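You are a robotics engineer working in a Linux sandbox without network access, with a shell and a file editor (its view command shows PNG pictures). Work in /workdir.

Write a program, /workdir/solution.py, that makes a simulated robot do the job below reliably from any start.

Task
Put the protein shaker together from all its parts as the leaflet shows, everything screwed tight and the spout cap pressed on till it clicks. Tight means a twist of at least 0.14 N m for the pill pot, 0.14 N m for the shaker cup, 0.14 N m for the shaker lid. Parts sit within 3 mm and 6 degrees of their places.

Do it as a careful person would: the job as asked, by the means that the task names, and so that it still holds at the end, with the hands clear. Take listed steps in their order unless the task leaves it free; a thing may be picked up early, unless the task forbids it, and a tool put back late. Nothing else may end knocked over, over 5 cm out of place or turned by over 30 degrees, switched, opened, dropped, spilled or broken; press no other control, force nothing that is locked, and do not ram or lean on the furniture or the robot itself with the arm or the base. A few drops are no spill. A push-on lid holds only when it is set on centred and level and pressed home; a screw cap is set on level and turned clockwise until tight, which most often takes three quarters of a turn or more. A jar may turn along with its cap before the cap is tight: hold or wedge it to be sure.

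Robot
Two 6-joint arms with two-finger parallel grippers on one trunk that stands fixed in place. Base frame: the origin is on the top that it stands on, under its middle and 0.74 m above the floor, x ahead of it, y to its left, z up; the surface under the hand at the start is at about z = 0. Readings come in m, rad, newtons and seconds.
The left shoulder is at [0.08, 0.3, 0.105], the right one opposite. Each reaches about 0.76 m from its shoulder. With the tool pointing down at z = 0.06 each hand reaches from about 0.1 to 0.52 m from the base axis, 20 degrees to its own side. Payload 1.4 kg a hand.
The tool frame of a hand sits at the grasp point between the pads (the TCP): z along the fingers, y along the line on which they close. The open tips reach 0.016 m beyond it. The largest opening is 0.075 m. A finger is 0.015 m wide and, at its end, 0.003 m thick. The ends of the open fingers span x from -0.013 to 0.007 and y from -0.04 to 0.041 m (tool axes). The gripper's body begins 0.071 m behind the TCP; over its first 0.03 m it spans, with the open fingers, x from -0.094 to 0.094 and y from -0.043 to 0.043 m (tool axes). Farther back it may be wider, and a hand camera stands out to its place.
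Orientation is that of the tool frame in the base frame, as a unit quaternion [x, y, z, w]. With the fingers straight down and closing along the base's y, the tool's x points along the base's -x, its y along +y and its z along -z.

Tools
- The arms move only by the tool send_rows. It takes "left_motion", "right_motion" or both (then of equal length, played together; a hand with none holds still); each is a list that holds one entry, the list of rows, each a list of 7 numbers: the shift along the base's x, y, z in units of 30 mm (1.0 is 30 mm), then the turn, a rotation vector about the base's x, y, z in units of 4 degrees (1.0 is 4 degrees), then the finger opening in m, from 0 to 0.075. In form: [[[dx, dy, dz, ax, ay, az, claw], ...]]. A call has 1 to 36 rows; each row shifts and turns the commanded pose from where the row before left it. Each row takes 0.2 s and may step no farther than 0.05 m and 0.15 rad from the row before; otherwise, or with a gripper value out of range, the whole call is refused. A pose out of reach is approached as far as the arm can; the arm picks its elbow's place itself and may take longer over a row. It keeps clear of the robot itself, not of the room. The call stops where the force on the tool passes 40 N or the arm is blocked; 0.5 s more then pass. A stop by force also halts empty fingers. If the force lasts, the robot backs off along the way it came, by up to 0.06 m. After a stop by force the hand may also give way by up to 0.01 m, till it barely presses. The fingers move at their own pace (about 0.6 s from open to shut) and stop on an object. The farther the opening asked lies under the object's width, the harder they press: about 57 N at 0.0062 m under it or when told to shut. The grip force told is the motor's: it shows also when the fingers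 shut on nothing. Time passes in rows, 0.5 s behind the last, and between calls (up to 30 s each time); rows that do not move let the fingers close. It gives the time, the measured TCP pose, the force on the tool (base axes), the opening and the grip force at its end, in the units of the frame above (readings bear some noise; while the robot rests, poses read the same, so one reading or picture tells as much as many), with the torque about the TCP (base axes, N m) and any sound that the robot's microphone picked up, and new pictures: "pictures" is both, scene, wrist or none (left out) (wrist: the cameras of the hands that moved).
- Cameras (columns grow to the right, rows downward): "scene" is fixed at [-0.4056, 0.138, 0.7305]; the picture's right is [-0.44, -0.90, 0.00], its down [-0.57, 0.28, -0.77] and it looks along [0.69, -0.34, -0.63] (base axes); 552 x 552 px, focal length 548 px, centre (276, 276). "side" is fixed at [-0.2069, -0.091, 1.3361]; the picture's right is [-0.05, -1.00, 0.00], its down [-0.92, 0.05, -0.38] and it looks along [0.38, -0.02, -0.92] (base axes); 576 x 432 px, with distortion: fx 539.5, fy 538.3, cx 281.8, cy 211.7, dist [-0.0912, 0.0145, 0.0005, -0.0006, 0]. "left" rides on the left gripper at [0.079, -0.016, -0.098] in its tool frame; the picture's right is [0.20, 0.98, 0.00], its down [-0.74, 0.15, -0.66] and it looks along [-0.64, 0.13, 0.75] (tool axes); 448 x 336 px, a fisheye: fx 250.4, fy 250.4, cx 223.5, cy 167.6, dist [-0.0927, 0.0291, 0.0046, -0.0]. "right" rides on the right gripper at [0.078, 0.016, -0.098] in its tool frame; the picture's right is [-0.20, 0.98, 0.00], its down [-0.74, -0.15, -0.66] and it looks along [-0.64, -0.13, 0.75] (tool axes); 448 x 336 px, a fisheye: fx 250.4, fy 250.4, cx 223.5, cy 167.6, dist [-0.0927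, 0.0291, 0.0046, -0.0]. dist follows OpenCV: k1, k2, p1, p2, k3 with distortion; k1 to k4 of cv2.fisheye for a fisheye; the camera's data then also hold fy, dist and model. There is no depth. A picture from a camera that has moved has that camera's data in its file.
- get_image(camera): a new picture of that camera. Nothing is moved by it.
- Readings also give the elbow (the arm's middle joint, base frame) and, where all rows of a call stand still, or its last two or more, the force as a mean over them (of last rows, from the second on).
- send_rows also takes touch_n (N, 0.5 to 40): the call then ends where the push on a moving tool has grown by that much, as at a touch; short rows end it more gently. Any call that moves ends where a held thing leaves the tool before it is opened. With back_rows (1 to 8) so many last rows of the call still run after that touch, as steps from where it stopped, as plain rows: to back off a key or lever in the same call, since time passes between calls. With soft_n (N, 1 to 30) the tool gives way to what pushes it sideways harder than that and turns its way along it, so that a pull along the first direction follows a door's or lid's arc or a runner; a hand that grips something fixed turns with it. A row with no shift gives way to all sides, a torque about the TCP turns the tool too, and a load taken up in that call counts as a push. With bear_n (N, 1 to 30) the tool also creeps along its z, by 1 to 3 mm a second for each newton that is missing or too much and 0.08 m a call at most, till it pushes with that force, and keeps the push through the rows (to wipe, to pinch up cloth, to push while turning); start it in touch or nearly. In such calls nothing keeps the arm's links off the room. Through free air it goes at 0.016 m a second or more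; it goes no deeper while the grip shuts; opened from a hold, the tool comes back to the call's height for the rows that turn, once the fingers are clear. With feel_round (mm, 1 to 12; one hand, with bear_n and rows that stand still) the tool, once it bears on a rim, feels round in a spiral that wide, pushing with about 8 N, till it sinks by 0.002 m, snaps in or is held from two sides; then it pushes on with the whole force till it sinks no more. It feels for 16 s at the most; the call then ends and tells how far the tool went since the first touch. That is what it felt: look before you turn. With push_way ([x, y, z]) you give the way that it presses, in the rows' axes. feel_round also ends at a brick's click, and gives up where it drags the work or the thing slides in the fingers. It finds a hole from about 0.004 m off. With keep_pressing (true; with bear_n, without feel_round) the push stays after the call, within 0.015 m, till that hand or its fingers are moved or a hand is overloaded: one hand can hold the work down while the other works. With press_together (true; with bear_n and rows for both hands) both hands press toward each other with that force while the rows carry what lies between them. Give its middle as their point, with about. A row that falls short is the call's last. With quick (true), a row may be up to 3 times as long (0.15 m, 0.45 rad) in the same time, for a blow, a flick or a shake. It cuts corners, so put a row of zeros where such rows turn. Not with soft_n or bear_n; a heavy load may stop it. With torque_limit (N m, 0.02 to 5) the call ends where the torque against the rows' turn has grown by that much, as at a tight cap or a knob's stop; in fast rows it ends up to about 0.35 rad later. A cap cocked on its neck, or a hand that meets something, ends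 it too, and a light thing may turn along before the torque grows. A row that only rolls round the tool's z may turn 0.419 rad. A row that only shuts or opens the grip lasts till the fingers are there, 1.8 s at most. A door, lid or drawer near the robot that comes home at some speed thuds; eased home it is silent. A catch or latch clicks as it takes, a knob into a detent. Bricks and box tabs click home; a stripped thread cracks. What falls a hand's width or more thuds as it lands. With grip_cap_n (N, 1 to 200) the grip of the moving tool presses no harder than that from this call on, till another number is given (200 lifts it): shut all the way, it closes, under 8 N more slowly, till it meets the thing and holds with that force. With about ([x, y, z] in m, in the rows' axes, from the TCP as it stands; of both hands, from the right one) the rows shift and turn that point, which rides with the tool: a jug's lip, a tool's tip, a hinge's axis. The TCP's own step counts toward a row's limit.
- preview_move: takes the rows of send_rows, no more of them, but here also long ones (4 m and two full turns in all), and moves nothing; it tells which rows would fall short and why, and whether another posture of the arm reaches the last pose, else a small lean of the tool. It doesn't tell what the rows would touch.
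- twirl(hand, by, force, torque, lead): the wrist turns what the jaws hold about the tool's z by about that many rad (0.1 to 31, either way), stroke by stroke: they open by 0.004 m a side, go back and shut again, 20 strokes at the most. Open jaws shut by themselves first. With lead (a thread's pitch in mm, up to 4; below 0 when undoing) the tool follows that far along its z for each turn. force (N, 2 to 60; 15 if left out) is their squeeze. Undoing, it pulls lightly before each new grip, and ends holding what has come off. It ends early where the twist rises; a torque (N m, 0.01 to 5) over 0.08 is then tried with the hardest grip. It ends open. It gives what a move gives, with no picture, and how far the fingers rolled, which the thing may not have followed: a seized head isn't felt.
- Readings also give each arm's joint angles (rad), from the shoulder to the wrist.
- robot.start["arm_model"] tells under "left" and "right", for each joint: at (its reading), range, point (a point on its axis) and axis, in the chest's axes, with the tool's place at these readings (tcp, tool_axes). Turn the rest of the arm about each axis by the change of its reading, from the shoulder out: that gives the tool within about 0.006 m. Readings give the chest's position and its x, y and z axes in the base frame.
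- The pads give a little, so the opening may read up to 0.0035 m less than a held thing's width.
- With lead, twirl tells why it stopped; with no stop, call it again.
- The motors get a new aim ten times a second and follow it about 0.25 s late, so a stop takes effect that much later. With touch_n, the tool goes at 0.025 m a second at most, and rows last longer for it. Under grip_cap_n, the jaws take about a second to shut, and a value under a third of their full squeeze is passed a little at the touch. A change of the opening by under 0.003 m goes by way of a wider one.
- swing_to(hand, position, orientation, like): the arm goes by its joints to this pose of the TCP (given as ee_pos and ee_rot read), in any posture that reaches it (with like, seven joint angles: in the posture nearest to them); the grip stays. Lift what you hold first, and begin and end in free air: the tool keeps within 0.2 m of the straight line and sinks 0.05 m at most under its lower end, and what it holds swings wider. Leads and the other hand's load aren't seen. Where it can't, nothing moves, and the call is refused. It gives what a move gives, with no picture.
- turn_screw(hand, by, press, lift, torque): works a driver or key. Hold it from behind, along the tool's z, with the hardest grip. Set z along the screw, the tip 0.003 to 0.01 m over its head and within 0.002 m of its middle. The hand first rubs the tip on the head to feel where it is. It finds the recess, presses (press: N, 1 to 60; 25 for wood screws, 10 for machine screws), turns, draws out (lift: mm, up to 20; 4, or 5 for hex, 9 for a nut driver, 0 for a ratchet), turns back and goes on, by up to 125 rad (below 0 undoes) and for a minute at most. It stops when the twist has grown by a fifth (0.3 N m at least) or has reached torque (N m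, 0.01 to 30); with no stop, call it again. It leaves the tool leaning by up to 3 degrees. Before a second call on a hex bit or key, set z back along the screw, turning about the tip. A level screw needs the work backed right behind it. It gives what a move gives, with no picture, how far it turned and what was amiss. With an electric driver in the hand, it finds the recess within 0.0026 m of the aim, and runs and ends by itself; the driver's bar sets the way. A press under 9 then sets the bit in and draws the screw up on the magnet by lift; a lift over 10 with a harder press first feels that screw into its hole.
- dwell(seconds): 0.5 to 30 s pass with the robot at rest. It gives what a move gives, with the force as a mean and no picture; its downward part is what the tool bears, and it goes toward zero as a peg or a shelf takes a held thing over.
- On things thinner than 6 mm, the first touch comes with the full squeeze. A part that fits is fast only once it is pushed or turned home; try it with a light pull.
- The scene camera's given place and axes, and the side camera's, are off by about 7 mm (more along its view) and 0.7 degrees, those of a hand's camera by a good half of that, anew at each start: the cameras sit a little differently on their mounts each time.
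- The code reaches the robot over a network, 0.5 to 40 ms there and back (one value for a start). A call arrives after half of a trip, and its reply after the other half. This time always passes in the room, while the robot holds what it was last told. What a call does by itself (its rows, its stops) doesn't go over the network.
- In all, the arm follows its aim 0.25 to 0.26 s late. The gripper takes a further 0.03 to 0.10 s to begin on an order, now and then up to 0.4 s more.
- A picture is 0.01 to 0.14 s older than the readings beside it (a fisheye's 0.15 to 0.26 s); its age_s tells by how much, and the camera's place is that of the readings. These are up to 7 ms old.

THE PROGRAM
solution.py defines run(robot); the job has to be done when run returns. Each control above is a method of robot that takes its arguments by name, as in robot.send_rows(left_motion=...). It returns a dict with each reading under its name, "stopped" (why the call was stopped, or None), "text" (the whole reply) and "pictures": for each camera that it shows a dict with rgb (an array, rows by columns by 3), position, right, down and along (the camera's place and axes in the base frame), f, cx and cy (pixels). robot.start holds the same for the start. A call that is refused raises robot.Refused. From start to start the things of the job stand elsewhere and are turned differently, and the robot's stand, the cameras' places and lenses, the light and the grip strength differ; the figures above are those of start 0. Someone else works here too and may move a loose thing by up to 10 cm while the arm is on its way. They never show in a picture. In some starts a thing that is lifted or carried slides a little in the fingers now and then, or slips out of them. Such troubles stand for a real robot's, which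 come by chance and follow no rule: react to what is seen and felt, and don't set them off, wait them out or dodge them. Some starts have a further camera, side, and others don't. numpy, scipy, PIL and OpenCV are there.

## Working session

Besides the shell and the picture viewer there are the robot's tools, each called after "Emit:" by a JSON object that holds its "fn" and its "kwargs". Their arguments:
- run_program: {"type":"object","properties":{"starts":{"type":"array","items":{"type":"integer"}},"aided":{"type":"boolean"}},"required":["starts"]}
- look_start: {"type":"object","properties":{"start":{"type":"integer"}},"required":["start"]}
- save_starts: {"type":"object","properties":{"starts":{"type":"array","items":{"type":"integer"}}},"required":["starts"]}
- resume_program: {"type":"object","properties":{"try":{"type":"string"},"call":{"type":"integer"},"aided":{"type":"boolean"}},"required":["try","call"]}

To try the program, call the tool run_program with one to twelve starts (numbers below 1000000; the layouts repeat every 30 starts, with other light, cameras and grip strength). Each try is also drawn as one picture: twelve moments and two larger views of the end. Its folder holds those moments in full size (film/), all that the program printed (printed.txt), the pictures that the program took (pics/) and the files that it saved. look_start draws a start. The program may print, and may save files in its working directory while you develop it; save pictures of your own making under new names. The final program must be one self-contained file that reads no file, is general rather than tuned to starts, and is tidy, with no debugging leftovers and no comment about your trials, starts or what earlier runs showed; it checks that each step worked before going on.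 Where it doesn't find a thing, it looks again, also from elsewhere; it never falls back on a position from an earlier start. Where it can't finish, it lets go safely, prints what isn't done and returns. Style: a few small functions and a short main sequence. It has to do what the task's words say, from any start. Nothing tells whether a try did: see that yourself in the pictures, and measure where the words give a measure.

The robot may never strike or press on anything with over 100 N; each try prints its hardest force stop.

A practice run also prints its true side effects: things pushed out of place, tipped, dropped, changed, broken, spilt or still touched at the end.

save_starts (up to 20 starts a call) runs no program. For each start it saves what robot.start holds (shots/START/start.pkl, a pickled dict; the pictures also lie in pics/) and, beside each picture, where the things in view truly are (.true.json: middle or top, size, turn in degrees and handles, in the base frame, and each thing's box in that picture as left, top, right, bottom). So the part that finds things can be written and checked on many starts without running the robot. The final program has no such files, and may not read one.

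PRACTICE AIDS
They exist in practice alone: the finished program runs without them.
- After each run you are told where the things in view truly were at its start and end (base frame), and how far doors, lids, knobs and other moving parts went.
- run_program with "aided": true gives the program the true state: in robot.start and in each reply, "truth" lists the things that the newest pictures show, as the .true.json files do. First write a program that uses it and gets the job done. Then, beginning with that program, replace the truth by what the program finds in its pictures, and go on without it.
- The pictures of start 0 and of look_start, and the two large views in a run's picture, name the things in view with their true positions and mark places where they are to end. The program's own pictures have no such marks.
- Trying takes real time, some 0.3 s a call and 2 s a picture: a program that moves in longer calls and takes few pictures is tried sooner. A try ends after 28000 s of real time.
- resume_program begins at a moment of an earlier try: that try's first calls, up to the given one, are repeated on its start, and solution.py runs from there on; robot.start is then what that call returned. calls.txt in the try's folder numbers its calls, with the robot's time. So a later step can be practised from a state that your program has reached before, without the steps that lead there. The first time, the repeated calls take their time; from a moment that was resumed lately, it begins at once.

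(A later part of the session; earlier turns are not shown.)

```bash
cd /workdir && cat src/6_bench.py
```

```text
# ---------------------------------------------------------------- what is known of the bench

class Bench:
    """The arms and all that stands round them.

    A Kalman filter keeps the errors of the arms' joints and the places of the parts, from what the hands see."""

    def __init__(self, robot):
        self.robot, self.state = robot, np.r_[ERRORS, ERRORS, np.zeros(2 * len(PARTS))]
        self.doubt = np.diag(np.r_[ERROR_SPREAD, ERROR_SPREAD, np.ones(2 * len(PARTS))]**2)
        self.arms = [Arm(robot, 'left', self.state[:12]), Arm(robot, 'right', self.state[12:24])]
        self.shaker, self.done, self.turned = stack(PARTS[:1]), 1, 0.0
        self.standing, self.traces, self.lifted = {}, {}, None
        self.fixed = [name for name in ('scene', 'side') if name in robot.start['pictures']]
        self.views = [View(robot.start['pictures'][name]) for name in self.fixed]
        self.views += [arm.view(fresh=False) for arm in self.arms]
        self.surroundings = Surroundings(self.views)

    def other(self, arm):
        return self.arms[arm is self.arms[0]]

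    @property
    def lost(self):
        """The parts whose places are not known."""
        known = [*self.standing, *(arm.load for arm in self.arms)]
        return [part for part in (self.shaker, *PARTS[self.done:]) if part not in known]

    @property
    def floor(self):
        """The height that the arms keep above: that of the tallest part that might stand or lie anywhere."""
        return max([0.012] + [min(part.height, 0.06 if part in self.traces else 1) for part in self.lost]) + 0.008

    def slot(self, part):
        return 24 + 2 * (PARTS.index(part) if part in PARTS else 0) + np.arange(2)

    def pose(self, part):
        return shift(*self.state[self.slot(part)]) @ self.standing[part]

    def perched(self, part):
        """Whether a part lies on or in the shaker."""
        return part is not self.shaker and bool(norm((self.pose(part) - self.pose(self.shaker))[:2, 3]) < 0.025)

    def note(self, part, pose, doubt):
        """Takes a part to stand at a pose, and forgets where it stood."""
        k, place = self.slot(part), apply(pose, part.middle)[:2]
        self.doubt[k], self.doubt[:, k], self.traces[part] = 0, 0, ()
        self.state[k], self.doubt[k, k], self.standing[part] = place, doubt**2, shift(*-place) @ pose

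    def lose(self, part):
        """Forgets where a part stands. While it is lost, the arms still keep clear of that place."""
        if part in self.standing:
            self.traces[part] = self.posts(part)
            del self.standing[part]

    def build(self, done, gap=0.0):
        """Takes so many parts to be put together, the last of them a gap over its seat."""
        before, self.shaker, self.done = self.shaker, stack(PARTS[:done], gap), done
        self.standing[self.shaker] = self.standing.pop(before)
        self.standing.pop(PARTS[done - 1], None)

    def sensitivity(self, view, part, point):
        """How the place and the lean that a hand's camera sees of a part depend on the state."""
        arm, q = view.arm, view.arm.place(view)
        H, J, base = np.zeros((5, len(self.state))), arm.jacobian(q, point)[:5], np.eye(5)
        base[:3, 3:] = np.cross(np.eye(3)[:2], point - arm.base[:3, 3]).T
        H[:, 12 * self.arms.index(arm) + np.arange(12)] = -np.c_[J, J @ sag(q), base]
        H[[X, Y], self.slot(part)] = 1
        return H

    def learn(self, view, part, seen):
        """Takes in a sighting of a part on the table. Gives what is left of the miss, or None if it cannot be one."""
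        rest = turn(Z, heading(seen.pose) - heading(self.standing[part])) @ self.standing[part]
        pose = shift(*self.state[self.slot(part)]) @ rest
        point, expected = (apply(T, np.array([0, 0, seen.height])) for T in (seen.pose, pose))
        H, ray = self.sensitivity(view, part, point), np.r_[seen.ray, 0, 0]
        miss = np.r_[point - expected, np.cross(pose[:3, Z], seen.pose[:3, Z])[:2]]
        noise = seen.doubt + np.outer(ray, ray) * 0.012**2 + np.diag([(0.0045 * norm(ray))**2] * 3 + [0.015**2] * 2)
        weights = inv(H @ self.doubt @ H.T + noise)
        if miss @ weights @ miss > 25:
            return None
        gain = self.doubt @ H.T @ weights
        self.state += gain @ miss
        self.doubt -= gain @ H @ self.doubt
        self.standing[part] = rest
        left = (noise @ weights @ miss)[:3]
        return left - seen.ray * (left @ seen.ray) / (seen.ray @ seen.ray)

    def hiding(self, but):
        """The shapes that may hide things in a picture."""
        return [(self.surroundings.boards, self.surroundings.leaflet)] + [
            (part.shape, self.pose(part)) for part in self.standing if part not in but]

    def measure(self, view, near=0.4):
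        """Measures the parts that a hand's picture shows where they are thought to be. Gives what learn gave for each."""
        seen = {}
        self.doubt[range(24), range(24)] += (0.01 * np.tile(ERROR_SPREAD, 2))**2
        for part in sorted(self.standing, key=lambda p: norm(self.pose(p)[:3, 3] - view.eye)):
            pose = self.pose(part)
            H = self.sensitivity(view, part, pose[:3, 3])[:3]
            if norm(apply(pose, part.corners) - view.eye, axis=1).min() < near:
                spread = 0.004 + 2 * np.sqrt(np.trace(H @ self.doubt @ H.T))
                others = self.hiding([part])
                sighting = fit_part(view, part, pose, min(spread, 0.03), others, 0.05)
                colour = max(contrast(view, part, sighting.pose, others), tint(view, part, sighting.pose, others))
                note_score(part, sighting.score, colour)
                if sighting.score > max(0.35 - 0.25 * colour, 0.2):
                    seen[part] = self.learn(view, part, sighting)
        view.arm.place(view)
        return {part: left for part, left in seen.items() if left is not None}

    def map_table(self, view):
        """Marks the table as bare where a hand's picture shows it so, and round the parts."""
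        bare = (seen_from_above(view, 'green', 0) > 0.5) & (norm(MAP - view.eye, axis=-1) < 0.6)
        for part in self.standing:
            bare |= norm(MAP - self.pose(part)[:3, 3], axis=-1) < part.reach + 0.03
        self.surroundings.mark_bare(bare)

    def room(self, arm, q, *args, **options):
        """How far the arm keeps from everything, from the stops of its joints and from its full stretch."""
        slack, bend = np.minimum(q - LOWEST, HIGHEST - q).min(-1) - 0.06, q[..., 2] - 0.24
        return np.fmin(self.gaps(arm, q, *args, **options).min(-1), np.minimum(0.15 * slack, 0.065 * bend**2 - 0.004))

    def gaps(self, arm, q, opening=OPEN, skip=(), floor=-0.004, other=None):
        """How far each ball of the arm keeps from everything at the angles q; -1 where they are NaN."""
        valid = ~np.isnan(q).any(-1)
        centres, radii = arm.balls(q[valid], opening, skip)
        posts = np.array([(0.06, 0.3 * arm.side, 0.062, 0.15), (0.06, -0.3 * arm.side, 0.062, 0.15), (-0.01, 0, 0.07, 0.7)]
                         + [post for part in self.standing if part not in skip for post in self.posts(part)]
                         + [post for part in self.lost if part not in skip for post in self.traces.get(part, ())])
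        aside = np.hypot(centres[..., X, None] - posts[:, X], centres[..., Y, None] - posts[:, Y]) - posts[:, 2]
        above = centres[..., Z, None] - posts[:, 3]
        gaps = np.where(np.minimum(aside, above) > 0, np.hypot(aside, above), np.maximum(aside, above))
        gaps[:, 4:, 0] = np.minimum(gaps[:, 4:, 0], norm(centres[:, 4:, None] - centres[:, None, :2], axis=-1).min(-1) - 0.04)
        gaps[:, :7, 0] = 1
        gaps[:, WRIST, 0] = np.minimum(gaps[:, WRIST, 0], norm(centres[:, WRIST, :2] - arm.base[:2, 3], axis=1))
        over = radii + (centres[..., Z] - radii - floor) * np.where(np.arange(len(radii)) < BODY, 1, 4)
        gaps = np.minimum.reduce([gaps.min(-1), over, self.surroundings.distance(centres)])
        partner = self.other(arm)
        places, sizes = partner.balls(*((partner.q, partner.read('width')) if other is None else (other, 0.058)), skip)
        apart = (cdist(centres.reshape(-1, 3), places) - sizes - shyness(sizes)).min(1).reshape(gaps.shape)
        gaps = np.minimum(gaps, apart - shyness(radii))
        for place in arm.shunned:
            gaps = np.minimum(gaps, radii + 0.1 * norm((q[valid] - place) * LEVERS, axis=1)[:, None] - 0.015)
        every = np.full(valid.shape + radii.shape, -1.0)
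        every[valid] = gaps - radii
        return every

    def posts(self, part):
        """Upright cylinders (x, y, radius, height) that cover a part; the shaker's also cover the next part if it is lost."""
        cover, pose = cover_of(part), self.pose(part)
        top = apply(pose, part.corners)[:, Z].max()
        if part is self.shaker:
            top += sum(other.height for other in PARTS[self.done:][:1] if other in self.lost)
        return np.unique(np.c_[apply(pose, cover[:, :3])[:, :2], cover[:, 3], np.full(len(cover), top)].round(4), axis=0)


def shyness(radii):
    """How much further the robot wants balls of its two arms apart; the fingers may come close."""
    return 0.009 * ramp(radii, 0.013, 0.02)


# ---------------------------------------------------------------- getting about

def carry(arm, foot, side):
    """The pose of the tool, with a given heading, that has the load upright with its foot at a point."""
    return shift(*np.transpose(foot)) @ turn(Z, side - heading(inv(arm.held))) @ inv(arm.held)


def stations(arm):
    """Angles of the arm with the hand well above the table."""
    bearing, reach, z, tilt, swing = grid(np.arange(-100, 101, 20) * DEG, [0.16, 0.24, 0.32, 0.4], [0.15, 0.24, 0.33],
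                                          np.array([0, 20, 45]) * DEG, np.array([-60, 0, 60]) * DEG).T
    q = arm.solve(shift(*arm.base[:2, 3], z) @ turn(Z, bearing) @ shift(reach) @ turn(Z, swing) @ turn(Y, np.pi - tilt))
    return q[~np.isnan(q).any(1)]


class Pathfinder:
    """Finds ways for an arm that keep clear of everything. A load that is upright at both ends stays so."""

    MARGIN = 0.012

    def __init__(self, bench, arm, goal):
        self.bench, self.arm, self.ends = bench, arm, np.array([arm.q, goal])
        self.level = arm.load and (chain(self.ends, arm.base)[-1] @ arm.held)[:, Z, Z].min() > 0.98

    def gaps(self, q):
        arm = self.arm
        return self.bench.gaps(arm, q, max(arm.opening, arm.read('width')), floor=self.bench.floor)

    def steadied(self, q):
        if not self.level:
            return q
        tool = chain(q, self.arm.base)[-1]
        return self.arm.solve(carry(self.arm, (tool @ self.arm.held)[:, :3, 3], heading(tool)))

    def walk(self, a, b):
        return self.steadied(np.linspace(a, b, int(np.abs(a - b).max() / 0.06) + 2))

    def survey(self, a, b):
        """The angles along a leg, the gaps there, and the least gaps allowed so soon after its start."""
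        q = self.walk(a, b)
        gaps, gone = self.gaps(q), np.linspace(0, norm((a - b) * LEVERS), len(q))[:, None]
        return q, gaps, np.minimum(self.MARGIN, gaps[0] + 0.02 * gone), np.minimum(self.MARGIN, gaps[-1] + 0.02 * gone[::-1])

    def toll(self, a, b):
        _, gaps, leaving, arriving = self.survey(a, b)
        blocked = gaps.min() < -0.5 or (gaps < np.minimum(leaving, arriving) - 0.003).any()
        return np.inf if blocked else 1 + 4 * np.exp(-gaps.min(1) / 0.02).mean()

    def cheapest(self, nodes):
        """The best way from the first node to the second. Tolls are worked out only for legs that seem to pay."""
        cost, known = cdist(nodes * LEVERS, nodes * LEVERS) + 0.1, set()
        while True:
            total, before = dijkstra(cost, indices=1, return_predecessors=True)
            if np.isinf(total[0]):
                return None
            way = [0]
            while way[-1] != 1:
                way.append(before[way[-1]])
            legs = list(zip(way, way[1:]))
            if known.issuperset(legs):
                return np.vstack([self.walk(nodes[a], nodes[b]) for a, b in legs])
            for a, b in set(legs) - known:
                cost[a, b] = cost[b, a] = cost[a, b] * self.toll(nodes[a], nodes[b])
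                known |= {(a, b), (b, a)}

    def explore(self):
        """Grows a tree of ways from each end at random till they meet, and gives the nodes that join them."""
        chance, trees = np.random.default_rng(0), [[[end]] for end in self.ends]
        for k in range(2500):
            aim = self.ends[k % 2] + chance.normal(size=6) * chance.uniform(0.1, 1.2)
            aim, met = self.steadied(np.clip(aim, LOWEST + 0.12, HIGHEST - 0.12)[None])[0], []
            for tree in (trees[k % 2], trees[1 - k % 2]) if not np.isnan(aim).any() else ():
                way = tree[np.argmin(norm((np.array([way[-1] for way in tree]) - aim) * LEVERS, axis=1))]
                q, gaps, leaving, _ = self.survey(way[-1], aim)
                free = np.cumprod((gaps >= leaving).all(1)).sum()
                if free < 2:
                    break
                aim = q[free - 1]
                tree.append(way + [aim])
                met += tree[-1][1:]
                if free == len(q) and tree is not trees[k % 2]:
                    return np.array(met)
        raise NoWay(f'no free way for the {self.arm.name} arm')

    def route(self):
        """Closely spaced angles from where the arm is to the goal."""
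        arm, ends = self.arm, self.ends
        raised = arm.solve(shift(z=np.array([0.04, 0.08, 0.12]))[:, None] @ chain(ends, arm.base)[-1]).reshape(-1, 6)
        free = self.steadied(stations(arm))
        free = free[np.argsort(cdist(free, ends).sum(1))]
        free = free[self.gaps(free).min(1) > 0.025]
        nodes = np.vstack([ends, raised[self.gaps(raised).min(1) > 0], free[:20], free[20::12]])
        way = self.cheapest(nodes)
        way = self.cheapest(np.vstack([nodes, self.explore()])) if way is None else way
        if way is None:
            raise NoWay(f'no free way for the {arm.name} arm')
        return way


def travel(bench, arm, pose):
    goal = arm.solve(pose)
    if np.isnan(goal).any():
        raise NoWay(f'the {arm.name} arm cannot reach')
    if np.abs(goal - arm.q).max() > 0.02:
        arm.follow(Pathfinder(bench, arm, goal).route(), pace=0.35 if arm.load is bench.shaker else 0.8, rest=2)
        arm.aim = arm.reading


def resting_place(bench, arm):
    """Angles at which the arm is folded up, clear of things and out of the other's way."""
    bearing, reach, z, tilt = grid(np.arange(-90, 91, 10) * DEG, [0.15, 0.19], [0.24, 0.3, 0.36], [35 * DEG, 50 * DEG]).T
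    poses = shift(*arm.base[:2, 3], z) @ turn(Z, bearing) @ shift(reach) @ turn(Y, np.pi - tilt)
    q, away = arm.solve(poses), np.minimum(arm.side * poses[:, Y, 3], 0.35)
    return q[np.argmax(np.minimum(bench.room(arm, q), 0.04) + 0.15 * away - 0.01 * np.abs(bearing) - 0.02 * z)]


def park(bench, arm):
    arm.rest = resting_place(bench, arm)
    travel(bench, arm, chain(arm.rest, arm.base)[-1])


# ---------------------------------------------------------------- looking for the parts

def claims_of(bench, part, views, others, rests):
    """The likeliest places of a part, each weighed by how well all the pictures bear it out: (weight, place, pose)."""
    found = [candidate for view in views for rest in rests
             for candidate in candidates(view, part, rest, others, bench.surroundings.in_front)]
    claims = []
    for like, pose in sorted(found, key=lambda candidate: -candidate[0]):
        place = apply(pose, part.middle)[:2]
        if like > 0.06 and len(claims) < 3 and all(norm(place - claim[1]) > 0.04 for claim in claims):
            near = [view for view in views if not view.fisheye or norm(view.eye[:2] - place) < 0.45]
            claims.append((like**2 + sum(likeness(view, part, pose, 0.02, others)[0]**2 for view in near), place, pose))
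    return claims


def identify(bench, parts, views, fallen=False):
    """Notes each part where the pictures show it best; of two parts that claim one place, the likelier."""
    taken = [apply(bench.pose(part), part.middle)[:2] for part in bench.standing if part not in parts]
    claims = [(*claim, part) for part in parts
              for claim in claims_of(bench, part, views, bench.hiding(parts), part.rests if fallen else part.rests[:1])]
    missing = set(parts)
    for weight, place, pose, part in sorted(claims, key=lambda claim: -claim[0]):
        note_claim(part, weight, place)
        if part in missing and weight > 0.04 and all(norm(place - other) > 0.04 for other in taken):
            bench.note(part, pose, 0.02)
            missing.remove(part)
            taken.append(place)


def look_round(bench, arm, points, count, been):
    """Takes pictures of points on the table from several sides, the least seen first."""
    views, weights = [], np.ones(len(points))
    for _ in range(count):
        q = stations(arm)
        q = q[bench.room(arm, q, floor=bench.floor) > 0.03]
        x, y, z = np.moveaxis(apply(inv(chain(q, arm.base)[-1] @ arm.mount), points), -1, 0)
        shown = (np.abs(x) < z) & (-0.65 * z < y) & (y < np.where(np.abs(x) < 0.15 * z, 0.4, -0.1) * z)
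        worth = shown * ramp(np.sqrt(x**2 + y**2 + z**2), 0.6, 0.25)
        k = np.argmax(np.sqrt(worth @ weights + 0.01) * np.minimum(cdist(q, been + [arm.q]).min(1), 1.5))
        been.append(q[k])
        weights *= 1 - 0.6 * worth[k]
        arm.follow(Pathfinder(bench, arm, q[k]).route(), rest=2)
        views.append(arm.view())
    park(bench, arm)
    return views


def search(bench, parts, count, fallen=False):
    """Finds parts and measures their places, looking from further places while one is missing. Gives the pictures."""
    middle = grid(np.arange(0.15, 0.5, 0.15), [-0.15, 0.15], [0.0])
    anywhere = np.array([p for p in MAP[::20, ::20].reshape(-1, 3) if bench.surroundings.in_front(p)])
    been, views = {arm: [] for arm in bench.arms}, []
    for attempt in range(3):
        for arm in bench.arms:
            park(bench, arm)
        views += [View(bench.robot.get_image(camera=name)['pictures'][name]) for name in bench.fixed]
        identify(bench, parts, views, fallen)
        points = [bench.pose(part)[:3, 3] for part in parts if part in bench.standing]
        points = np.vstack(points + [anywhere if attempt or len(points) < len(parts) else middle[:len(points) - 1]])
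        close = [view for arm in bench.arms for view in look_round(bench, arm, points, count + attempt, been[arm])]
        views += close
        identify(bench, parts, views, fallen)
        seen = set().union(*(bench.measure(view) for view in close))
        for view in close:
            view.arm.place(view)
            bench.map_table(view)
        parts = [part for part in parts if part not in seen]
        if not parts:
            break
    if not set(parts) <= set(bench.standing):
        raise Trouble('cannot find the ' + ' or the '.join(part.name for part in parts))
    return views


def survey(bench, _):
    """Finds everything, and with that the errors of the arms."""
    parts = [bench.shaker] + PARTS[1:]
    identify(bench, parts, bench.views)
    for arm in bench.arms:
        bench.map_table(*look_round(bench, arm, grid([0.05, 0.15], arm.side * np.array([0.48, 0.56]), [0.0]), 1, []))
    bench.surroundings.review(search(bench, parts, 6))
```

```bash
cd /workdir && cat src/7_task.py
```

```text
# ---------------------------------------------------------------- choosing how to do a step

Pick = namedtuple('Pick', 'room arm grip tilt side')
Twist = namedtuple('Twist', 'room holder hold tilt stroke')
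SQUEEZE, ENOUGH, AMPLE = -0.008, 0.003, 0.02
HOVER = 0.02

# For each screwed part: where one hand may hold the shaker (height in mm, tilt), the other's grip on the part, and its tilts.
HOLDS = {PILL_POT: ([(22, -40)], Grip(37.3, 49), (62, 70, -45, -55)),
         CUP: ([(54, -57)], Grip(132, 58), (30, 45, 60)),
         LID: ([(95, 75), (112, 85), (100, -65)], LID.grip, (35, 47, 60))}


def rise(part):
    """How far above its grip the open hand is clear of a part."""
    return max(part.height - part.grip.z + 0.025, 0.045)


def bearing_of(arm, pose):
    return np.arctan2(*(pose - arm.base)[[Y, X], 3])


def wrapped(angle):
    return np.angle(np.exp(1j * angle))


def roomiest(arm, poses, rooms):
    """Which of some poses of the hand has room and points the most nearly away from the shoulder."""
    return np.argmax(np.minimum(rooms, AMPLE) - 0.003 * np.abs(wrapped(heading(poses) - bearing_of(arm, poses[0]))))


def room_from_above(bench, arm, poses, grip, skip, height):
    """The room that the hand has at poses of a grip, and on its way down to them."""
    q = arm.solve(np.stack([poses, shift(z=height) @ poses]))
    return bench.room(arm, q, grip.gape, skip, other=bench.other(arm).rest).min(0)


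def best_pick(bench, arm, part, grip, tilt):
    poses = bench.pose(part) @ grip.poses(tilt)
    rooms = room_from_above(bench, arm, poses, grip, [part] + [bench.shaker] * bench.perched(part), rise(part))
    k = roomiest(arm, poses, np.where(np.abs(poses[:, Z, Y]) < 0.1, rooms, -1))
    return Pick(rooms[k], arm, grip, tilt, grip.sides[k])


def seat_of(bench, part):
    return bench.pose(bench.shaker)[:3, 3] + [0, 0, part.seat]


def clearance(bench, part):
    """How far over its seat a part is carried."""
    return bench.shaker.height + HOVER - part.seat


def seat_rooms(bench, arm, part, hand):
    """Poses of a hand, given in a part's frame, as it holds the part on the shaker, and the room at each."""
    poses = shift(*seat_of(bench, part)) @ turn(Z, ROUND) @ hand
    return poses, room_from_above(bench, arm, poses, part.grip, [part, bench.shaker], clearance(bench, part))


def drawn_back(pose):
    return pose @ shift(z=-0.06)


def best_twist(bench, part):
    """How one hand had best hold the shaker while the other screws a part on: the longer the stroke the better."""
    def rooms_at(arm, poses, gape, other):
        return bench.room(arm, arm.solve(np.stack([poses, drawn_back(poses)])), gape, [part, bench.shaker], other=other).min(0)

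    (ways, grip, tilts), foot = HOLDS[part], shift(*seat_of(bench, POWDER_POT))
    holds = np.concatenate([Grip(z, 58).poses(tilt * DEG) @ shift(z=-0.004) for z, tilt in ways])
    options = [(-1, Twist(-1, None, None, 0, None))]
    for holder, turner in (bench.arms, bench.arms[::-1]):
        holding = rooms_at(holder, foot @ holds, OPEN, turner.rest)
        for k in np.flatnonzero(holding > min(holding.max(), ENOUGH) - 0.001) if holding.max() > -1 else ():
            sides = heading(holds[k]) + np.arange(0, 360, 10) * DEG
            grips = shift(*seat_of(bench, part)) @ np.stack([grip.poses(tilt * DEG, sides) for tilt in tilts])
            rooms = np.minimum(rooms_at(turner, grips, grip.width + 0.012, holder.solve(foot @ holds[k])), holding[k])
            for steps in range(1, 12):
                rooms = np.minimum(rooms, np.roll(rooms, 1, 1))
                i, j = np.unravel_index(rooms.argmax(), rooms.shape)
                twist = Twist(rooms[i, j], holder, holds[k], tilts[i] * DEG, sides[j] - np.array([0, steps * 10 * DEG]))
                options += [(min(twist.room, 0.012) + 0.003 * np.log(steps), twist)] * (steps > 3)
    return max(options, key=lambda option: option[0])[1]


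def plan(bench, part):
    """The pick that leaves the most room for bringing a part to the shaker, and the room there is at the shaker."""
    picks, at_shaker = [Pick(-1, None, None, 0, 0)], -1
    twisting = best_twist(bench, part).room if part in HOLDS else 1
    for arm in bench.arms:
        for tilt in part.tilts:
            seating = seat_rooms(bench, arm, part, part.grip.poses(tilt, 0))[1].max()
            if seating > -1:
                pick = best_pick(bench, arm, part, part.grip, tilt)
                picks.append(pick._replace(room=min(seating, pick.room, AMPLE) - 0.004 * abs(tilt - part.tilts[0])))
                at_shaker = max(at_shaker, seating)
    best = max(picks, key=lambda pick: pick.room)
    return best._replace(room=min(best.room, twisting)), min(at_shaker, twisting)


@contextmanager
def supposing(bench):
    """Whatever is noted in this block is forgotten at its end."""
    kept = bench.shaker, bench.done, bench.standing, bench.state.copy(), bench.doubt.copy()
    bench.standing = dict(bench.standing)
    try:
        yield
    finally:
        bench.shaker, bench.done, bench.standing, bench.state[:], bench.doubt = kept


def site_worth(bench):
    """How well the steps that are left could be done with the shaker where it is."""
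    worth = 0.0
    with supposing(bench):
        for part in PARTS[bench.done:]:
            best, at_shaker = plan(bench, part)
            if at_shaker < -0.03:
                return -1
            worth += 3 * min(at_shaker, 0.012) + 0.5 * max(best.room, -0.01) - 0.02 * (best.room < ENOUGH)
            bench.build(bench.done + 1)
    return worth


def free_spots(bench, part, rest):
    """Places on the bare table with room for a part and the fingers round it."""
    spots = grid(np.arange(0.12, 0.5, 0.035), np.arange(-0.42, 0.43, 0.035), [0.0])
    posts = np.vstack([bench.posts(other) for other in bench.standing if other is not part] + [[0, 0, 0.05, 0]])
    clear = np.minimum(bench.surroundings.distance(spots + [0, 0, 0.02]), (cdist(spots[:, :2], posts[:, :2]) - posts[:, 2]).min(1))
    return spots[clear > norm(apply(rest, part.corners)[:, :2], axis=1).max() + 0.025]


def best_spot(bench, arm, part, hand, worth, lean=0.0):
    """The worth of the best place for a part that an arm holds, its hand given in the part's frame, and the part's pose there.

    A lean is about the line on which the fingers close, and such that they point down more."""
    rest = part.resting(min(turn(Y, np.array([-lean, lean])) @ turn(Z, -heading(hand)), key=lambda T: (T @ hand)[Z, Z]))
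    places = shift(*free_spots(bench, part, rest).T)[:, None] @ turn(Z, ROUND) @ rest
    options, turns = [(-1, None)], np.array([0] if part.round and lean < 90 * DEG else [0, -6, 6, 12])
    for poses, rooms in zip(places, room_from_above(bench, arm, places @ hand, part.waist, [part], rise(part))):
        for k in (roomiest(arm, poses @ hand, rooms) + turns) % len(ROUND):
            if rooms[k] > ENOUGH:
                with supposing(bench):
                    bench.note(part, poses[k], 0.01)
                    options.append((worth(bench) + 0.1 * min(rooms[k] - AMPLE, 0), poses[k]))
    return max(options, key=lambda option: option[0])


def landing(bench, arm, part, hand, lean):
    """Where to set a part down with a lean: handy to the shaker, or if it is laid down, to be gripped from its top."""
    def worth(b):
        if lean < 90 * DEG:
            return -0.02 * abs(norm((b.pose(part) - b.pose(b.shaker))[:2, 3]) - 0.16)
        return min(max(best_pick(b, arm, part, part.waist, tilt * DEG).room for tilt in (-55, 48)), AMPLE)

    return best_spot(bench, arm, part, hand, worth, lean)[1]


# ---------------------------------------------------------------- looking closely

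def sight_load(bench, arm, trust=0.0):
    """Measures how the load sits in the hand, and gives the picture. Its distance counts in full only if it has slid."""
    view, part = arm.view(), arm.load
    pose = arm.pose @ arm.held
    seen = fit(view, part.shape, pose, 0.006, bench.hiding([]), lean=0.03)
    if seen.score < 0.4:
        sunk = [fit(view, part.shape, shift(z=-drop) @ pose, 0.008, bench.hiding([]), lean=0.08)
                for drop in np.arange(0.004, part.height - part.grip.z + 0.012, 0.008)]
        seen = max([seen] + sunk, key=lambda other: other.score - 0.08 * (other is not seen))
    if seen.score < 0.22:
        note_load(arm, seen, None, None, None, None)
        return view
    point, change = np.array([0, 0, seen.height]), inv(pose) @ seen.pose
    moved = apply(seen.pose, point) - apply(pose, point)
    along = seen.ray * (moved @ seen.ray) / (seen.ray @ seen.ray)
    slid = norm(moved - along) > 0.0025 or change[Z, Z] < np.cos(4 * DEG)
    pose = seen.pose if slid else shift(*(moved - (1 - trust) * along)) @ pose @ turn(Z, heading(change))
    note_load(arm, seen, moved - along, along, change, slid)
    arm.held = inv(arm.pose) @ pose
    return view


def look_at(bench, arm, part):
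    """The pose of a part as an arm has to aim at it, by a close look. Unless it is seen or held, it is lost."""
    bench.doubt[bench.slot(part), bench.slot(part)] += 0.002**2
    left = bench.measure(arm.view(), near=0.25).get(part, np.zeros(3) if bench.other(arm).opening == 0 else None)
    note_look(arm, part, left)
    if left is None:
        bench.lose(part)
        raise Trouble(f'the {part.name} is not where it was')
    return shift(*left) @ bench.pose(part)


def point_seen(seen, height):
    """A point on the axis of a thing that was seen, and how unsure it is."""
    lever = height - seen.height
    J = np.c_[np.eye(3), [0, -lever, 0], [lever, 0, 0]]
    doubt = J @ seen.doubt @ J.T + np.outer(seen.ray, seen.ray) * 0.03**2 + np.eye(3) * (0.001 * norm(seen.ray))**2
    return apply(seen.pose, np.array([0, 0, height])), doubt


def off_seat(bench, part, pose, seat, views):
    """How far a part is off its seat, and how unsure that is, from the pictures that show it and the shaker.

    The pose and the seat are first guesses."""
    guess, others, below = pose[:3, 3] - seat, bench.hiding([bench.shaker, part]), bench.shaker.shape
    level, weight, total = part.seat + guess[Z], np.eye(3) / 0.03**2, np.zeros(3)
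    both = Shape(np.vstack([below.tubes, part.shape.tubes[part.shape.tubes[:, 4] == 0] + [0, 0, level, level, 0]]))
    for view in views:
        where = fit(view, both, bench.pose(bench.shaker), 0.01, others, lean=0.02).pose
        there = frame(apply(where, np.array([0, 0, level])), pose[:3, :3])
        shaker = fit(view, below, where, 0.004, others + [(part.shape, there)], lean=0.015)
        seen = fit(view, part.shape, there, 0.005, others + [(below, shaker.pose)], lean=0.02)
        if min(shaker.score, seen.score) > 0.2:
            (axis, doubt), (foot, more) = point_seen(shaker, level), point_seen(seen, 0)
            weight, total = weight + inv(doubt + more), total + inv(doubt + more) @ (foot - axis - guess * [1, 1, 0])
            note_eye(view, shaker, seen, foot - axis + [0, 0, guess[Z]])
    if not total.any():
        raise Trouble(f'the {part.name} is not seen at the shaker')
    return guess + inv(weight) @ total, inv(weight)


def watch(bench, eye, part, point, unsure, tilts=(15, 30, 42, 55)):
    """Puts a hand where its camera sees a point of a part across a direction, and tells whether it could.

    It keeps clear of the other hand, also of where that will be when it has lowered its load."""
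    arm = bench.other(eye)
    side, tilt, far = grid(ROUND, np.array(tilts) * DEG, [0.19, 0.23, 0.28, 0.35, 0.45]).T
    cameras = turn(Z, side) @ turn(Y, np.pi - tilt) @ frame(np.zeros(3), eye.mount[:3, :3]) @ shift(z=-far)
    q, rays = eye.solve(shift(*point) @ cameras @ inv(eye.mount)), cameras[:, :3, Z]
    lowest = arm.solve(shift(z=-clearance(bench, arm.load or bench.shaker) * bool(arm.load)) @ arm.pose)
    room = np.min([bench.room(eye, q, other=other) for other in (arm.q, np.where(np.isnan(lowest), arm.q, lowest))], 0)
    centres, radii = arm.balls(arm.q, arm.read('width'), [arm.load])
    centres = centres - point - [0, 0, HOVER - 0.003]
    along = np.clip(rays @ centres.T, -far[:, None], 0)
    clear = (norm(centres - along[..., None] * rays[:, None], axis=-1) - radii).min(1)
    for shape, pose in bench.hiding([part]):
        clear[shape.hides(apply(inv(pose), point - far[:, None] * rays), apply(inv(pose), point), -0.015)] = -1
    worth = norm(np.cross(rays, unsure / norm(unsure)), axis=1) / far * ramp(clear, -0.015, 0.015) + 0.1
    worth *= ramp(room, 0.008, 0.025) * np.exp(-0.2 * norm(np.nan_to_num(q - eye.q) * LEVERS, axis=1))
    eye.opening = OPEN
    for k in np.argsort(-worth)[:np.count_nonzero(worth)][:12:4]:
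        note('watch', np.degrees([side[k], tilt[k]]), far[k], 'worth %.1f room %.3f clear %.3f' % (worth[k], room[k], clear[k]))
        with suppress(NoWay):
            travel(bench, eye, chain(q[k], eye.base)[-1])
            return True
    return False


def inspect(bench, part, point):
    """Pictures of a point of a part from close by and from three sides."""
    views = []
    for eye in sorted(bench.arms, key=lambda arm: norm(point - arm.base[:3, 3])):
        rays = [point - eye.base[:3, 3]]
        while len(views) < 3 and watch(bench, eye, part, point, np.sum(rays, 0), (-25, -10, 5, 20, 35, 50)):
            views.append(eye.view())
            rays = [point - view.eye for view in views]
        park(bench, eye)
    if not views:
        raise Trouble(f'the {part.name} cannot be looked at closely')
    return views


def recognise(bench, part):
    """Looks closely at a part that may have fallen, and notes it as resting in the way that explains the pictures best."""
    def evidence(pose):
        return sum(max(explained(view, part.shape, fit(view, part.shape, pose, 0.008, others, 0.03).pose, others), 0)
                   for view in views)

    middle, others = apply(bench.pose(part), part.middle), bench.hiding([part])
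    views = inspect(bench, part, middle)
    poses = [likeness(view, part, shift(*middle[:2]) @ rest, 0.025, others)[1] for view in views for rest in part.rests]
    note_rests(part, poses, evidence)
    bench.note(part, max(poses, key=evidence), 0.01)
    if not any([part in bench.measure(view) for view in views]):
        bench.lose(part)
        raise Trouble(f'the {part.name} is not where it seemed to be')


def sits_right(bench, part, pose, views):
    """Whether pictures show a part, which is at about a pose, level and in line on its seat or thread; and its pose."""
    seat = seat_of(bench, part)
    off, doubt = off_seat(bench, part, pose, seat, views)
    trace(f'seated sd {np.sqrt(np.diag(doubt)) * 1e3}', bench.arms[0], part, off)
    miss = np.r_[off[:2], max(off[Z] - THREAD * (part in HOLDS), 0)]
    leeway = np.diag([0.003, 0.003, 0.004 + 0.1 * (bench.shaker.height - part.seat)])**2
    right = miss @ inv(9 * doubt + leeway) @ miss < 1.5 and pose[Z, Z] > np.cos(10 * DEG)
    return right, frame(seat + off, pose[:3, :3])


def look_on_shaker(bench, part):
    """Tells whether a lost part is on the shaker. Unless it is home there, it is noted so as to be picked up again."""
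< truncated lines 294-362 >
...th the most. Tells whether there is a better one."""
    least = worth(bench) + gain
    choices = [max((best_pick(bench, arm, part, grip, tilt * DEG) for grip in (part.grip, part.waist) for tilt in (0, 15, 30, 45, 55, 75)),
                   key=lambda c: min(c.room, 0.012) - 0.005 * c.tilt) for arm in bench.arms]
    for choice in sorted(choices, key=lambda c: (-min(c.room, ENOUGH), norm((bench.pose(part) - c.arm.base)[:2, 3]))):
        if choice.room > least_room:
            value, place = best_spot(bench, choice.arm, part, choice.grip.poses(choice.tilt, choice.side), worth)
            note('relocate', part.name, choice.arm.name, least, value)
            if value > least:
                if pick(bench, part, choice):
                    set_down(bench, choice.arm, place)
                    bench.measure(choice.arm.view(), near=0.25)
                return True
    return False


def make_room(bench, part, room):
    """Moves what leaves more room for a part's step: a thing in the way, else the part, else the shaker. Tells if it could."""
    def room_without(other):
        with supposing(bench):
            del bench.standing[other]
            return room(bench)

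    def away(other):
        return lambda b: min(room(b), 0.012) + 0.02 * min(norm((b.pose(other) - b.pose(b.shaker))[:2, 3]), 0.25)

    now, loose = room(bench), part in bench.standing
    rooms = {other: room_without(other) for other in bench.standing if other not in (part, bench.shaker)}
    in_way = [other for other in sorted(rooms, key=rooms.get, reverse=True) if rooms[other] > now]
    clearing = [other for other in in_way if rooms[other] > ENOUGH]
    for other in clearing + [part] * loose + in_way[len(clearing):]:
        if relocate(bench, other, away(other), 0.006 if other is part else 0.002, np.clip(now + 0.002, SQUEEZE, 0)):
            return True
    return (loose and now < -ENOUGH and not bench.perched(part)
            and relocate(bench, bench.shaker, lambda b: site_worth(b) if room(b) > 0 else -1, 0.002))


def with_room(bench, part, planner, enough):
    """A planner's choice for a part's step, after things have been moved if it has not enough room."""
    for _ in range(5):
        choice = planner(bench)
        if choice.room >= enough or not make_room(bench, part, lambda b: planner(b).room):
            break
    if choice.room < SQUEEZE:
        bench.lose(part)
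        raise Trouble(f'there is no room to work on the {part.name}')
    return choice


def fetch(bench, part):
    """Picks a part up with an arm that can bring it to the shaker, and gives the arm."""
    for _ in range(4):
        choice = with_room(bench, part, lambda b: plan(b, part)[0], ENOUGH)
        if pick(bench, part, choice):
            return choice.arm
    raise Trouble(f'the {part.name} cannot be fetched')


def turn_up(bench, part):
    """Grips a fallen part from as near its top as can be, and sets it down as upright as can be."""
    tilts = np.arange(30, 181, 6)[:, None] * [DEG, -DEG]
    choices = [best_pick(bench, arm, part, part.waist, tilt) for tilt in tilts.ravel() for arm in bench.arms]
    least = min(max(choice.room for choice in choices), 2 * ENOUGH) - 1e-6
    choices = [choice for choice in choices if choice.room > max(least, SQUEEZE)][:5]
    for lean in (*part.leans, 90 * DEG):
        for choice in choices:
            place = landing(bench, choice.arm, part, part.waist.poses(choice.tilt, choice.side), lean)
            if place is not None:
                note('turn up', part.name, choice.arm.name, 'tilt %.0f lean %.0f room %.0f' % (choice.tilt / DEG, lean / DEG, choice.room * 1e3))
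                if pick(bench, part, choice):
                    set_down(bench, choice.arm, place)
                return
    raise Trouble(f'the fallen {part.name} cannot be gripped')


def stand_up(bench, part):
    for _ in range(6):
        recognise(bench, part)
        if bench.pose(part)[Z, Z] > 0.9:
            return
        turn_up(bench, part)
    bench.lose(part)
    raise Trouble(f'the {part.name} cannot be stood up')


def find_again(bench, parts):
    """Finds parts on the table, and stands those up that have fallen over."""
    search(bench, parts, 2, fallen=True)
    for part in parts:
        if part is bench.lifted or bench.pose(part)[Z, Z] < 0.9:
            stand_up(bench, part)


def take_hold(bench, arm, hand, grip, force):
    """Grips the shaker from the side, going by a close look at it. The hand is given against the shaker's foot."""
    arm.opening = grip.gape
    travel(bench, arm, drawn_back(shift(*seat_of(bench, POWDER_POT)) @ hand))
    pose = shift(*look_at(bench, arm, bench.shaker)[:3, 3]) @ hand
    arm.glide(drawn_back(pose), rest=0)
    arm.home_in(pose)
    arm.grip(0, 6)
    close_on(arm, bench.shaker, grip, force, 0.012)
    trace('hold', arm, POWDER_POT, np.zeros(3))


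def back_off(arm):
    arm.grip(arm.read('width') + 0.018)
    arm.glide(drawn_back(arm.target), pace=0.4)


# ---------------------------------------------------------------- the steps

PITCH, THREAD = 0.003, 0.0045
HOLDING, TIGHT = 25, 0.3

# How far over its seat the lowering of a part ends: on its thread, on the spout, or just short of the floor.
SET_AT = {SCOOP: 0.001, PILL_POT: THREAD, CUP: THREAD, LID: THREAD, CAP: 0.002}


def measure_seat(bench, arm, seat):
    """How far the load is off its seat, and how unsure that is, by the cameras of both hands."""
    views = sight_load(bench, arm), bench.other(arm).view()
    arm.blot(views[1])
    off, doubt = off_seat(bench, arm.load, arm.pose @ arm.held, seat, views)
    trace(f'sd {np.sqrt(np.diag(doubt)) * 1e3}', arm, arm.load, off)
    return off, doubt


def line_up(bench, arm, side, rim):
    """Brings the load in line with the shaker and just over its rim. Gives the seat as that arm has to aim at it."""
    seat, doubt = seat_of(bench, arm.load), np.eye(3) * 0.003**2
    for height in (0.016, 0.008, 0.003, 0.003, 0.003, 0.003):
        arm.home_in(carry(arm, seat + [0, 0, rim + height], side))
        off, noise = measure_seat(bench, arm, seat)
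        gain = doubt @ inv(doubt + noise)
        step = gain @ ((arm.pose @ arm.held)[:3, 3] - off - seat)
        seat, doubt = seat + step, doubt - gain @ doubt + np.eye(3) * 0.0004**2
        if norm(doubt[:2, :2], 2) > 0.0012**2 and height > 0.005:
            watch(bench, bench.other(arm), bench.shaker, seat + [0, 0, rim], np.linalg.eigh(doubt)[1][:, -1])
        elif height < 0.005 and norm(step[:2]) < 0.0005:
            break
    return seat


def lower(bench, arm, side, height):
    """Lines the load up and lowers it to a height over its seat; again if it is seen to catch on the rim."""
    rim = bench.shaker.height - arm.load.seat
    mouth = seat_of(bench, arm.load) + [0, 0, rim]
    watch(bench, bench.other(arm), bench.shaker, mouth, mouth - (arm.pose @ arm.mount)[:3, 3])
    for _ in range(3):
        seat, past = line_up(bench, arm, side, rim), max(rim - 0.005, height)
        for level in (rim + 0.001, past):
            arm.home_in(carry(arm, seat + [0, 0, level], side), (1, 1, 0), pace=0.1)
        off, _ = measure_seat(bench, arm, seat)
        if off[Z] < past + 0.0025 and (arm.pose @ arm.held)[Z, Z] > np.cos(4 * DEG):
            arm.home_in(carry(arm, seat + [0, 0, height], side), (1, 1, 0), pace=0.1)
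            trace('lowered', arm, arm.load, np.array([0, 0, height]))
            return seat
        arm.glide(shift(z=HOVER) @ arm.target, pace=0.3)
    raise Trouble(f'the {arm.load.name} does not go on')


def press_home(arm, pose):
    """Bears down harder and harder till the load is heard to snap on."""
    for push in (6, 11, 16, 21, 27, 34):
        arm.glide(pose, pace=0.15, push=push)
        trace(f'push {push}', arm, arm.load, np.zeros(3))
        if arm.snapped:
            break
    arm.glide(pose, pace=0.15)


def bring(bench, part):
    """Fetches a part and lays it in or on the shaker; presses it home if it is the cap. Makes sure that it sits right."""
    arm = fetch(bench, part)
    poses, rooms = seat_rooms(bench, arm, part, inv(arm.held))
    side = heading(poses[roomiest(arm, poses, rooms)])
    over = carry(arm, seat_of(bench, part) + [0, 0, clearance(bench, part)], side)
    with suppress(NoWay):
        travel(bench, arm, shift(z=part.height - part.grip.z) @ over)
        sight_load(bench, arm)
    travel(bench, arm, carry(arm, seat_of(bench, part) + [0, 0, clearance(bench, part)], side))
    arm.snapped = False
    seat = lower(bench, arm, side, SET_AT.get(part, 0))
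    if part is CAP:
        press_home(arm, carry(arm, seat, side))
    pose = shift(*seat_of(bench, part) + [0, 0, THREAD * (part in HOLDS)]) @ turn(Z, heading(arm.pose @ arm.held))
    let_go(arm, clearance(bench, part), {SCOOP: 0.005, DIVIDER: 0.008, GRID: 0.008}.get(part, 0.014))
    if part is CAP and not arm.snapped:
        raise Trouble('the cap does not click')
    if not sits_right(bench, part, pose, [eye.view() for eye in bench.arms])[0]:
        raise Trouble(f'the {part.name} does not seem to sit right')


def put_on(bench, part):
    """Adds a part to the shaker. One that is not noted as standing anywhere has been found on its seat already."""
    if part in bench.standing:
        bring(bench, part)
    bench.build(bench.done + 1, THREAD * (part in HOLDS))
    bench.turned = 0.0


def stroke(arm, grip, seat, twist, turned):
    """Turns the load of a hand clockwise and down its thread till the twist rises, and tells how far it went."""
    first, last = twist.stroke
    sides = np.linspace(first, last, 30)
    path = shift(z=on_thread(turned + first - sides)) @ seat @ grip.poses(twist.tilt, sides)
    arm.glide(path[0], push=3, rest=0)
    try:
        arm.follow(angles(path, arm.base), push=3, pace=0.5, torque_limit=TIGHT)
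    except Trouble as stop:
        if 'torque' not in str(stop):
            raise
    arm.glide(arm.target, rest=0)
    return wrapped(first - heading(arm.pose))


def on_thread(turned):
    """How far over its seat a screwed part is after so much turning."""
    return np.maximum(THREAD - PITCH * turned / (2 * np.pi), 0)


def wind(bench, arm, part, twist):
    """Turns a part stroke by stroke till, twice running, the twist rises as soon as a stroke begins."""
    grip, first, stalls = HOLDS[part][1], twist.stroke[0], 0
    seat = shift(*(arm.target @ inv(grip.poses(twist.tilt, first)))[:3, 3] - [0, 0, on_thread(bench.turned)])
    while bench.turned < 1000 * DEG:
        gone = stroke(arm, grip, seat, twist, bench.turned)
        trace(f'stroke {np.degrees(gone):.0f} of {np.degrees(bench.turned):.0f}', arm, part, np.zeros(3))
        bench.turned, stalls = bench.turned + gone, (stalls + 1) * (gone < 20 * DEG)
        if stalls == (2 if bench.turned > 400 * DEG else 4):
            return
        arm.grip(arm.read('width') + 0.013)
        back = shift(z=on_thread(bench.turned)) @ seat @ grip.poses(twist.tilt, np.linspace(first - gone, first, 30))
        arm.follow(angles(back, arm.base))
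        arm.trim((0, 0, 0.8))
        close_on(arm, part, grip, wider=0.012)
    raise Trouble(f'the {part.name} does not get tight')


def tighten(bench, part):
    """Screws a part that is set on its thread tight, while the other hand holds the shaker."""
    twist, grip = with_room(bench, part, lambda b: best_twist(b, part), 0), HOLDS[part][1]
    holder, turner = twist.holder, bench.other(twist.holder)
    note('twist', holder.name, twist.room * 1e3, np.degrees([heading(twist.hold), twist.tilt, *twist.stroke]))
    park(bench, turner)
    take_hold(bench, holder, twist.hold, POWDER_POT.grip, HOLDING)
    take_hold(bench, turner, shift(z=part.seat + on_thread(bench.turned)) @ grip.poses(twist.tilt, twist.stroke[0]), grip, 200)
    wind(bench, turner, part, twist)
    for arm in (turner, holder):
        back_off(arm)
    if bench.turned < 400 * DEG:
        with supposing(bench):
            bench.build(bench.done - 1)
            right, pose = sits_right(bench, part, shift(*seat_of(bench, part)), [eye.view() for eye in bench.arms])
        if not right or pose[Z, 3] > part.seat + 0.003:
            raise Trouble(f'the {part.name} jams before it is down')
    bench.build(bench.done)


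def choose_site(bench, _):
    """Moves the powder pot, while it is empty, if there is a much better place for putting the shaker together."""
    for _ in range(3):
        if not relocate(bench, bench.shaker, site_worth, 0.015):
            return


STEPS = [(survey, None), (choose_site, None), (put_on, SCOOP), (put_on, PILL_POT), (tighten, PILL_POT), (put_on, DIVIDER),
         (put_on, CUP), (tighten, CUP), (put_on, LOOP), (put_on, GRID), (put_on, LID), (tighten, LID), (put_on, CAP)]


def free_hand(bench, arm):
    """Puts down what a hand still carries, or draws it back from what it is at."""
    if arm.load:
        with suppress(Trouble):
            arm.grip(0)
        arm.load = arm.load if arm.read('width') > 0.005 else None
    if arm.load:
        with suppress(Trouble):
            arm.glide(shift(z=HOVER) @ arm.pose, pace=0.3)
        sight_load(bench, arm)
        for lean in (*arm.load.leans, 90 * DEG):
            place = landing(bench, arm, arm.load, inv(arm.held), lean)
            if place is not None:
                return set_down(bench, arm, place)
        raise Trouble(f'there is no place to put the {arm.load.name} down')
    if arm.opening == 0 or bench.room(arm, arm.q[None], arm.read('width'))[0] < 0.005:
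        with suppress(Trouble):
            back_off(arm)


def recover(bench):
    """Frees the hands, and finds the shaker again and whatever is lost or has fallen over."""
    for arm in sorted(bench.arms, key=lambda arm: -arm.pose[Z, 3]):
        free_hand(bench, arm)
    find_again(bench, [bench.shaker])
    lost = bench.lost + [part for part in bench.standing if bench.pose(part)[Z, Z] < 0.9 and not bench.perched(part)]
    if lost and lost[0] is PARTS[bench.done] is bench.lifted and look_on_shaker(bench, lost[0]):
        del lost[0]
    if lost:
        find_again(bench, lost)


def carry_out(bench, step, part):
    """Does a step, with some fresh attempts if it goes wrong. Tells whether it is done."""
    for attempt in range(6):
        try:
            if attempt:
                recover(bench)
            step(bench, part)
            return True
        except Trouble as trouble:
            print(f'Trouble: {trouble}.')
    return False


def run(robot):
    bench, steps = Bench(robot), list(STEPS)
    while steps and carry_out(bench, *steps[0]):
        del steps[0]
    for arm in bench.arms:
        with suppress(Trouble):
            free_hand(bench, arm)
            park(bench, arm)
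    left = [f"{step.__name__.replace('_', ' ')} the {part.name}" for step, part in steps if part]
    print('Not done: ' + ', '.join(left) + '.' if left else 'The shaker is put together.')
```

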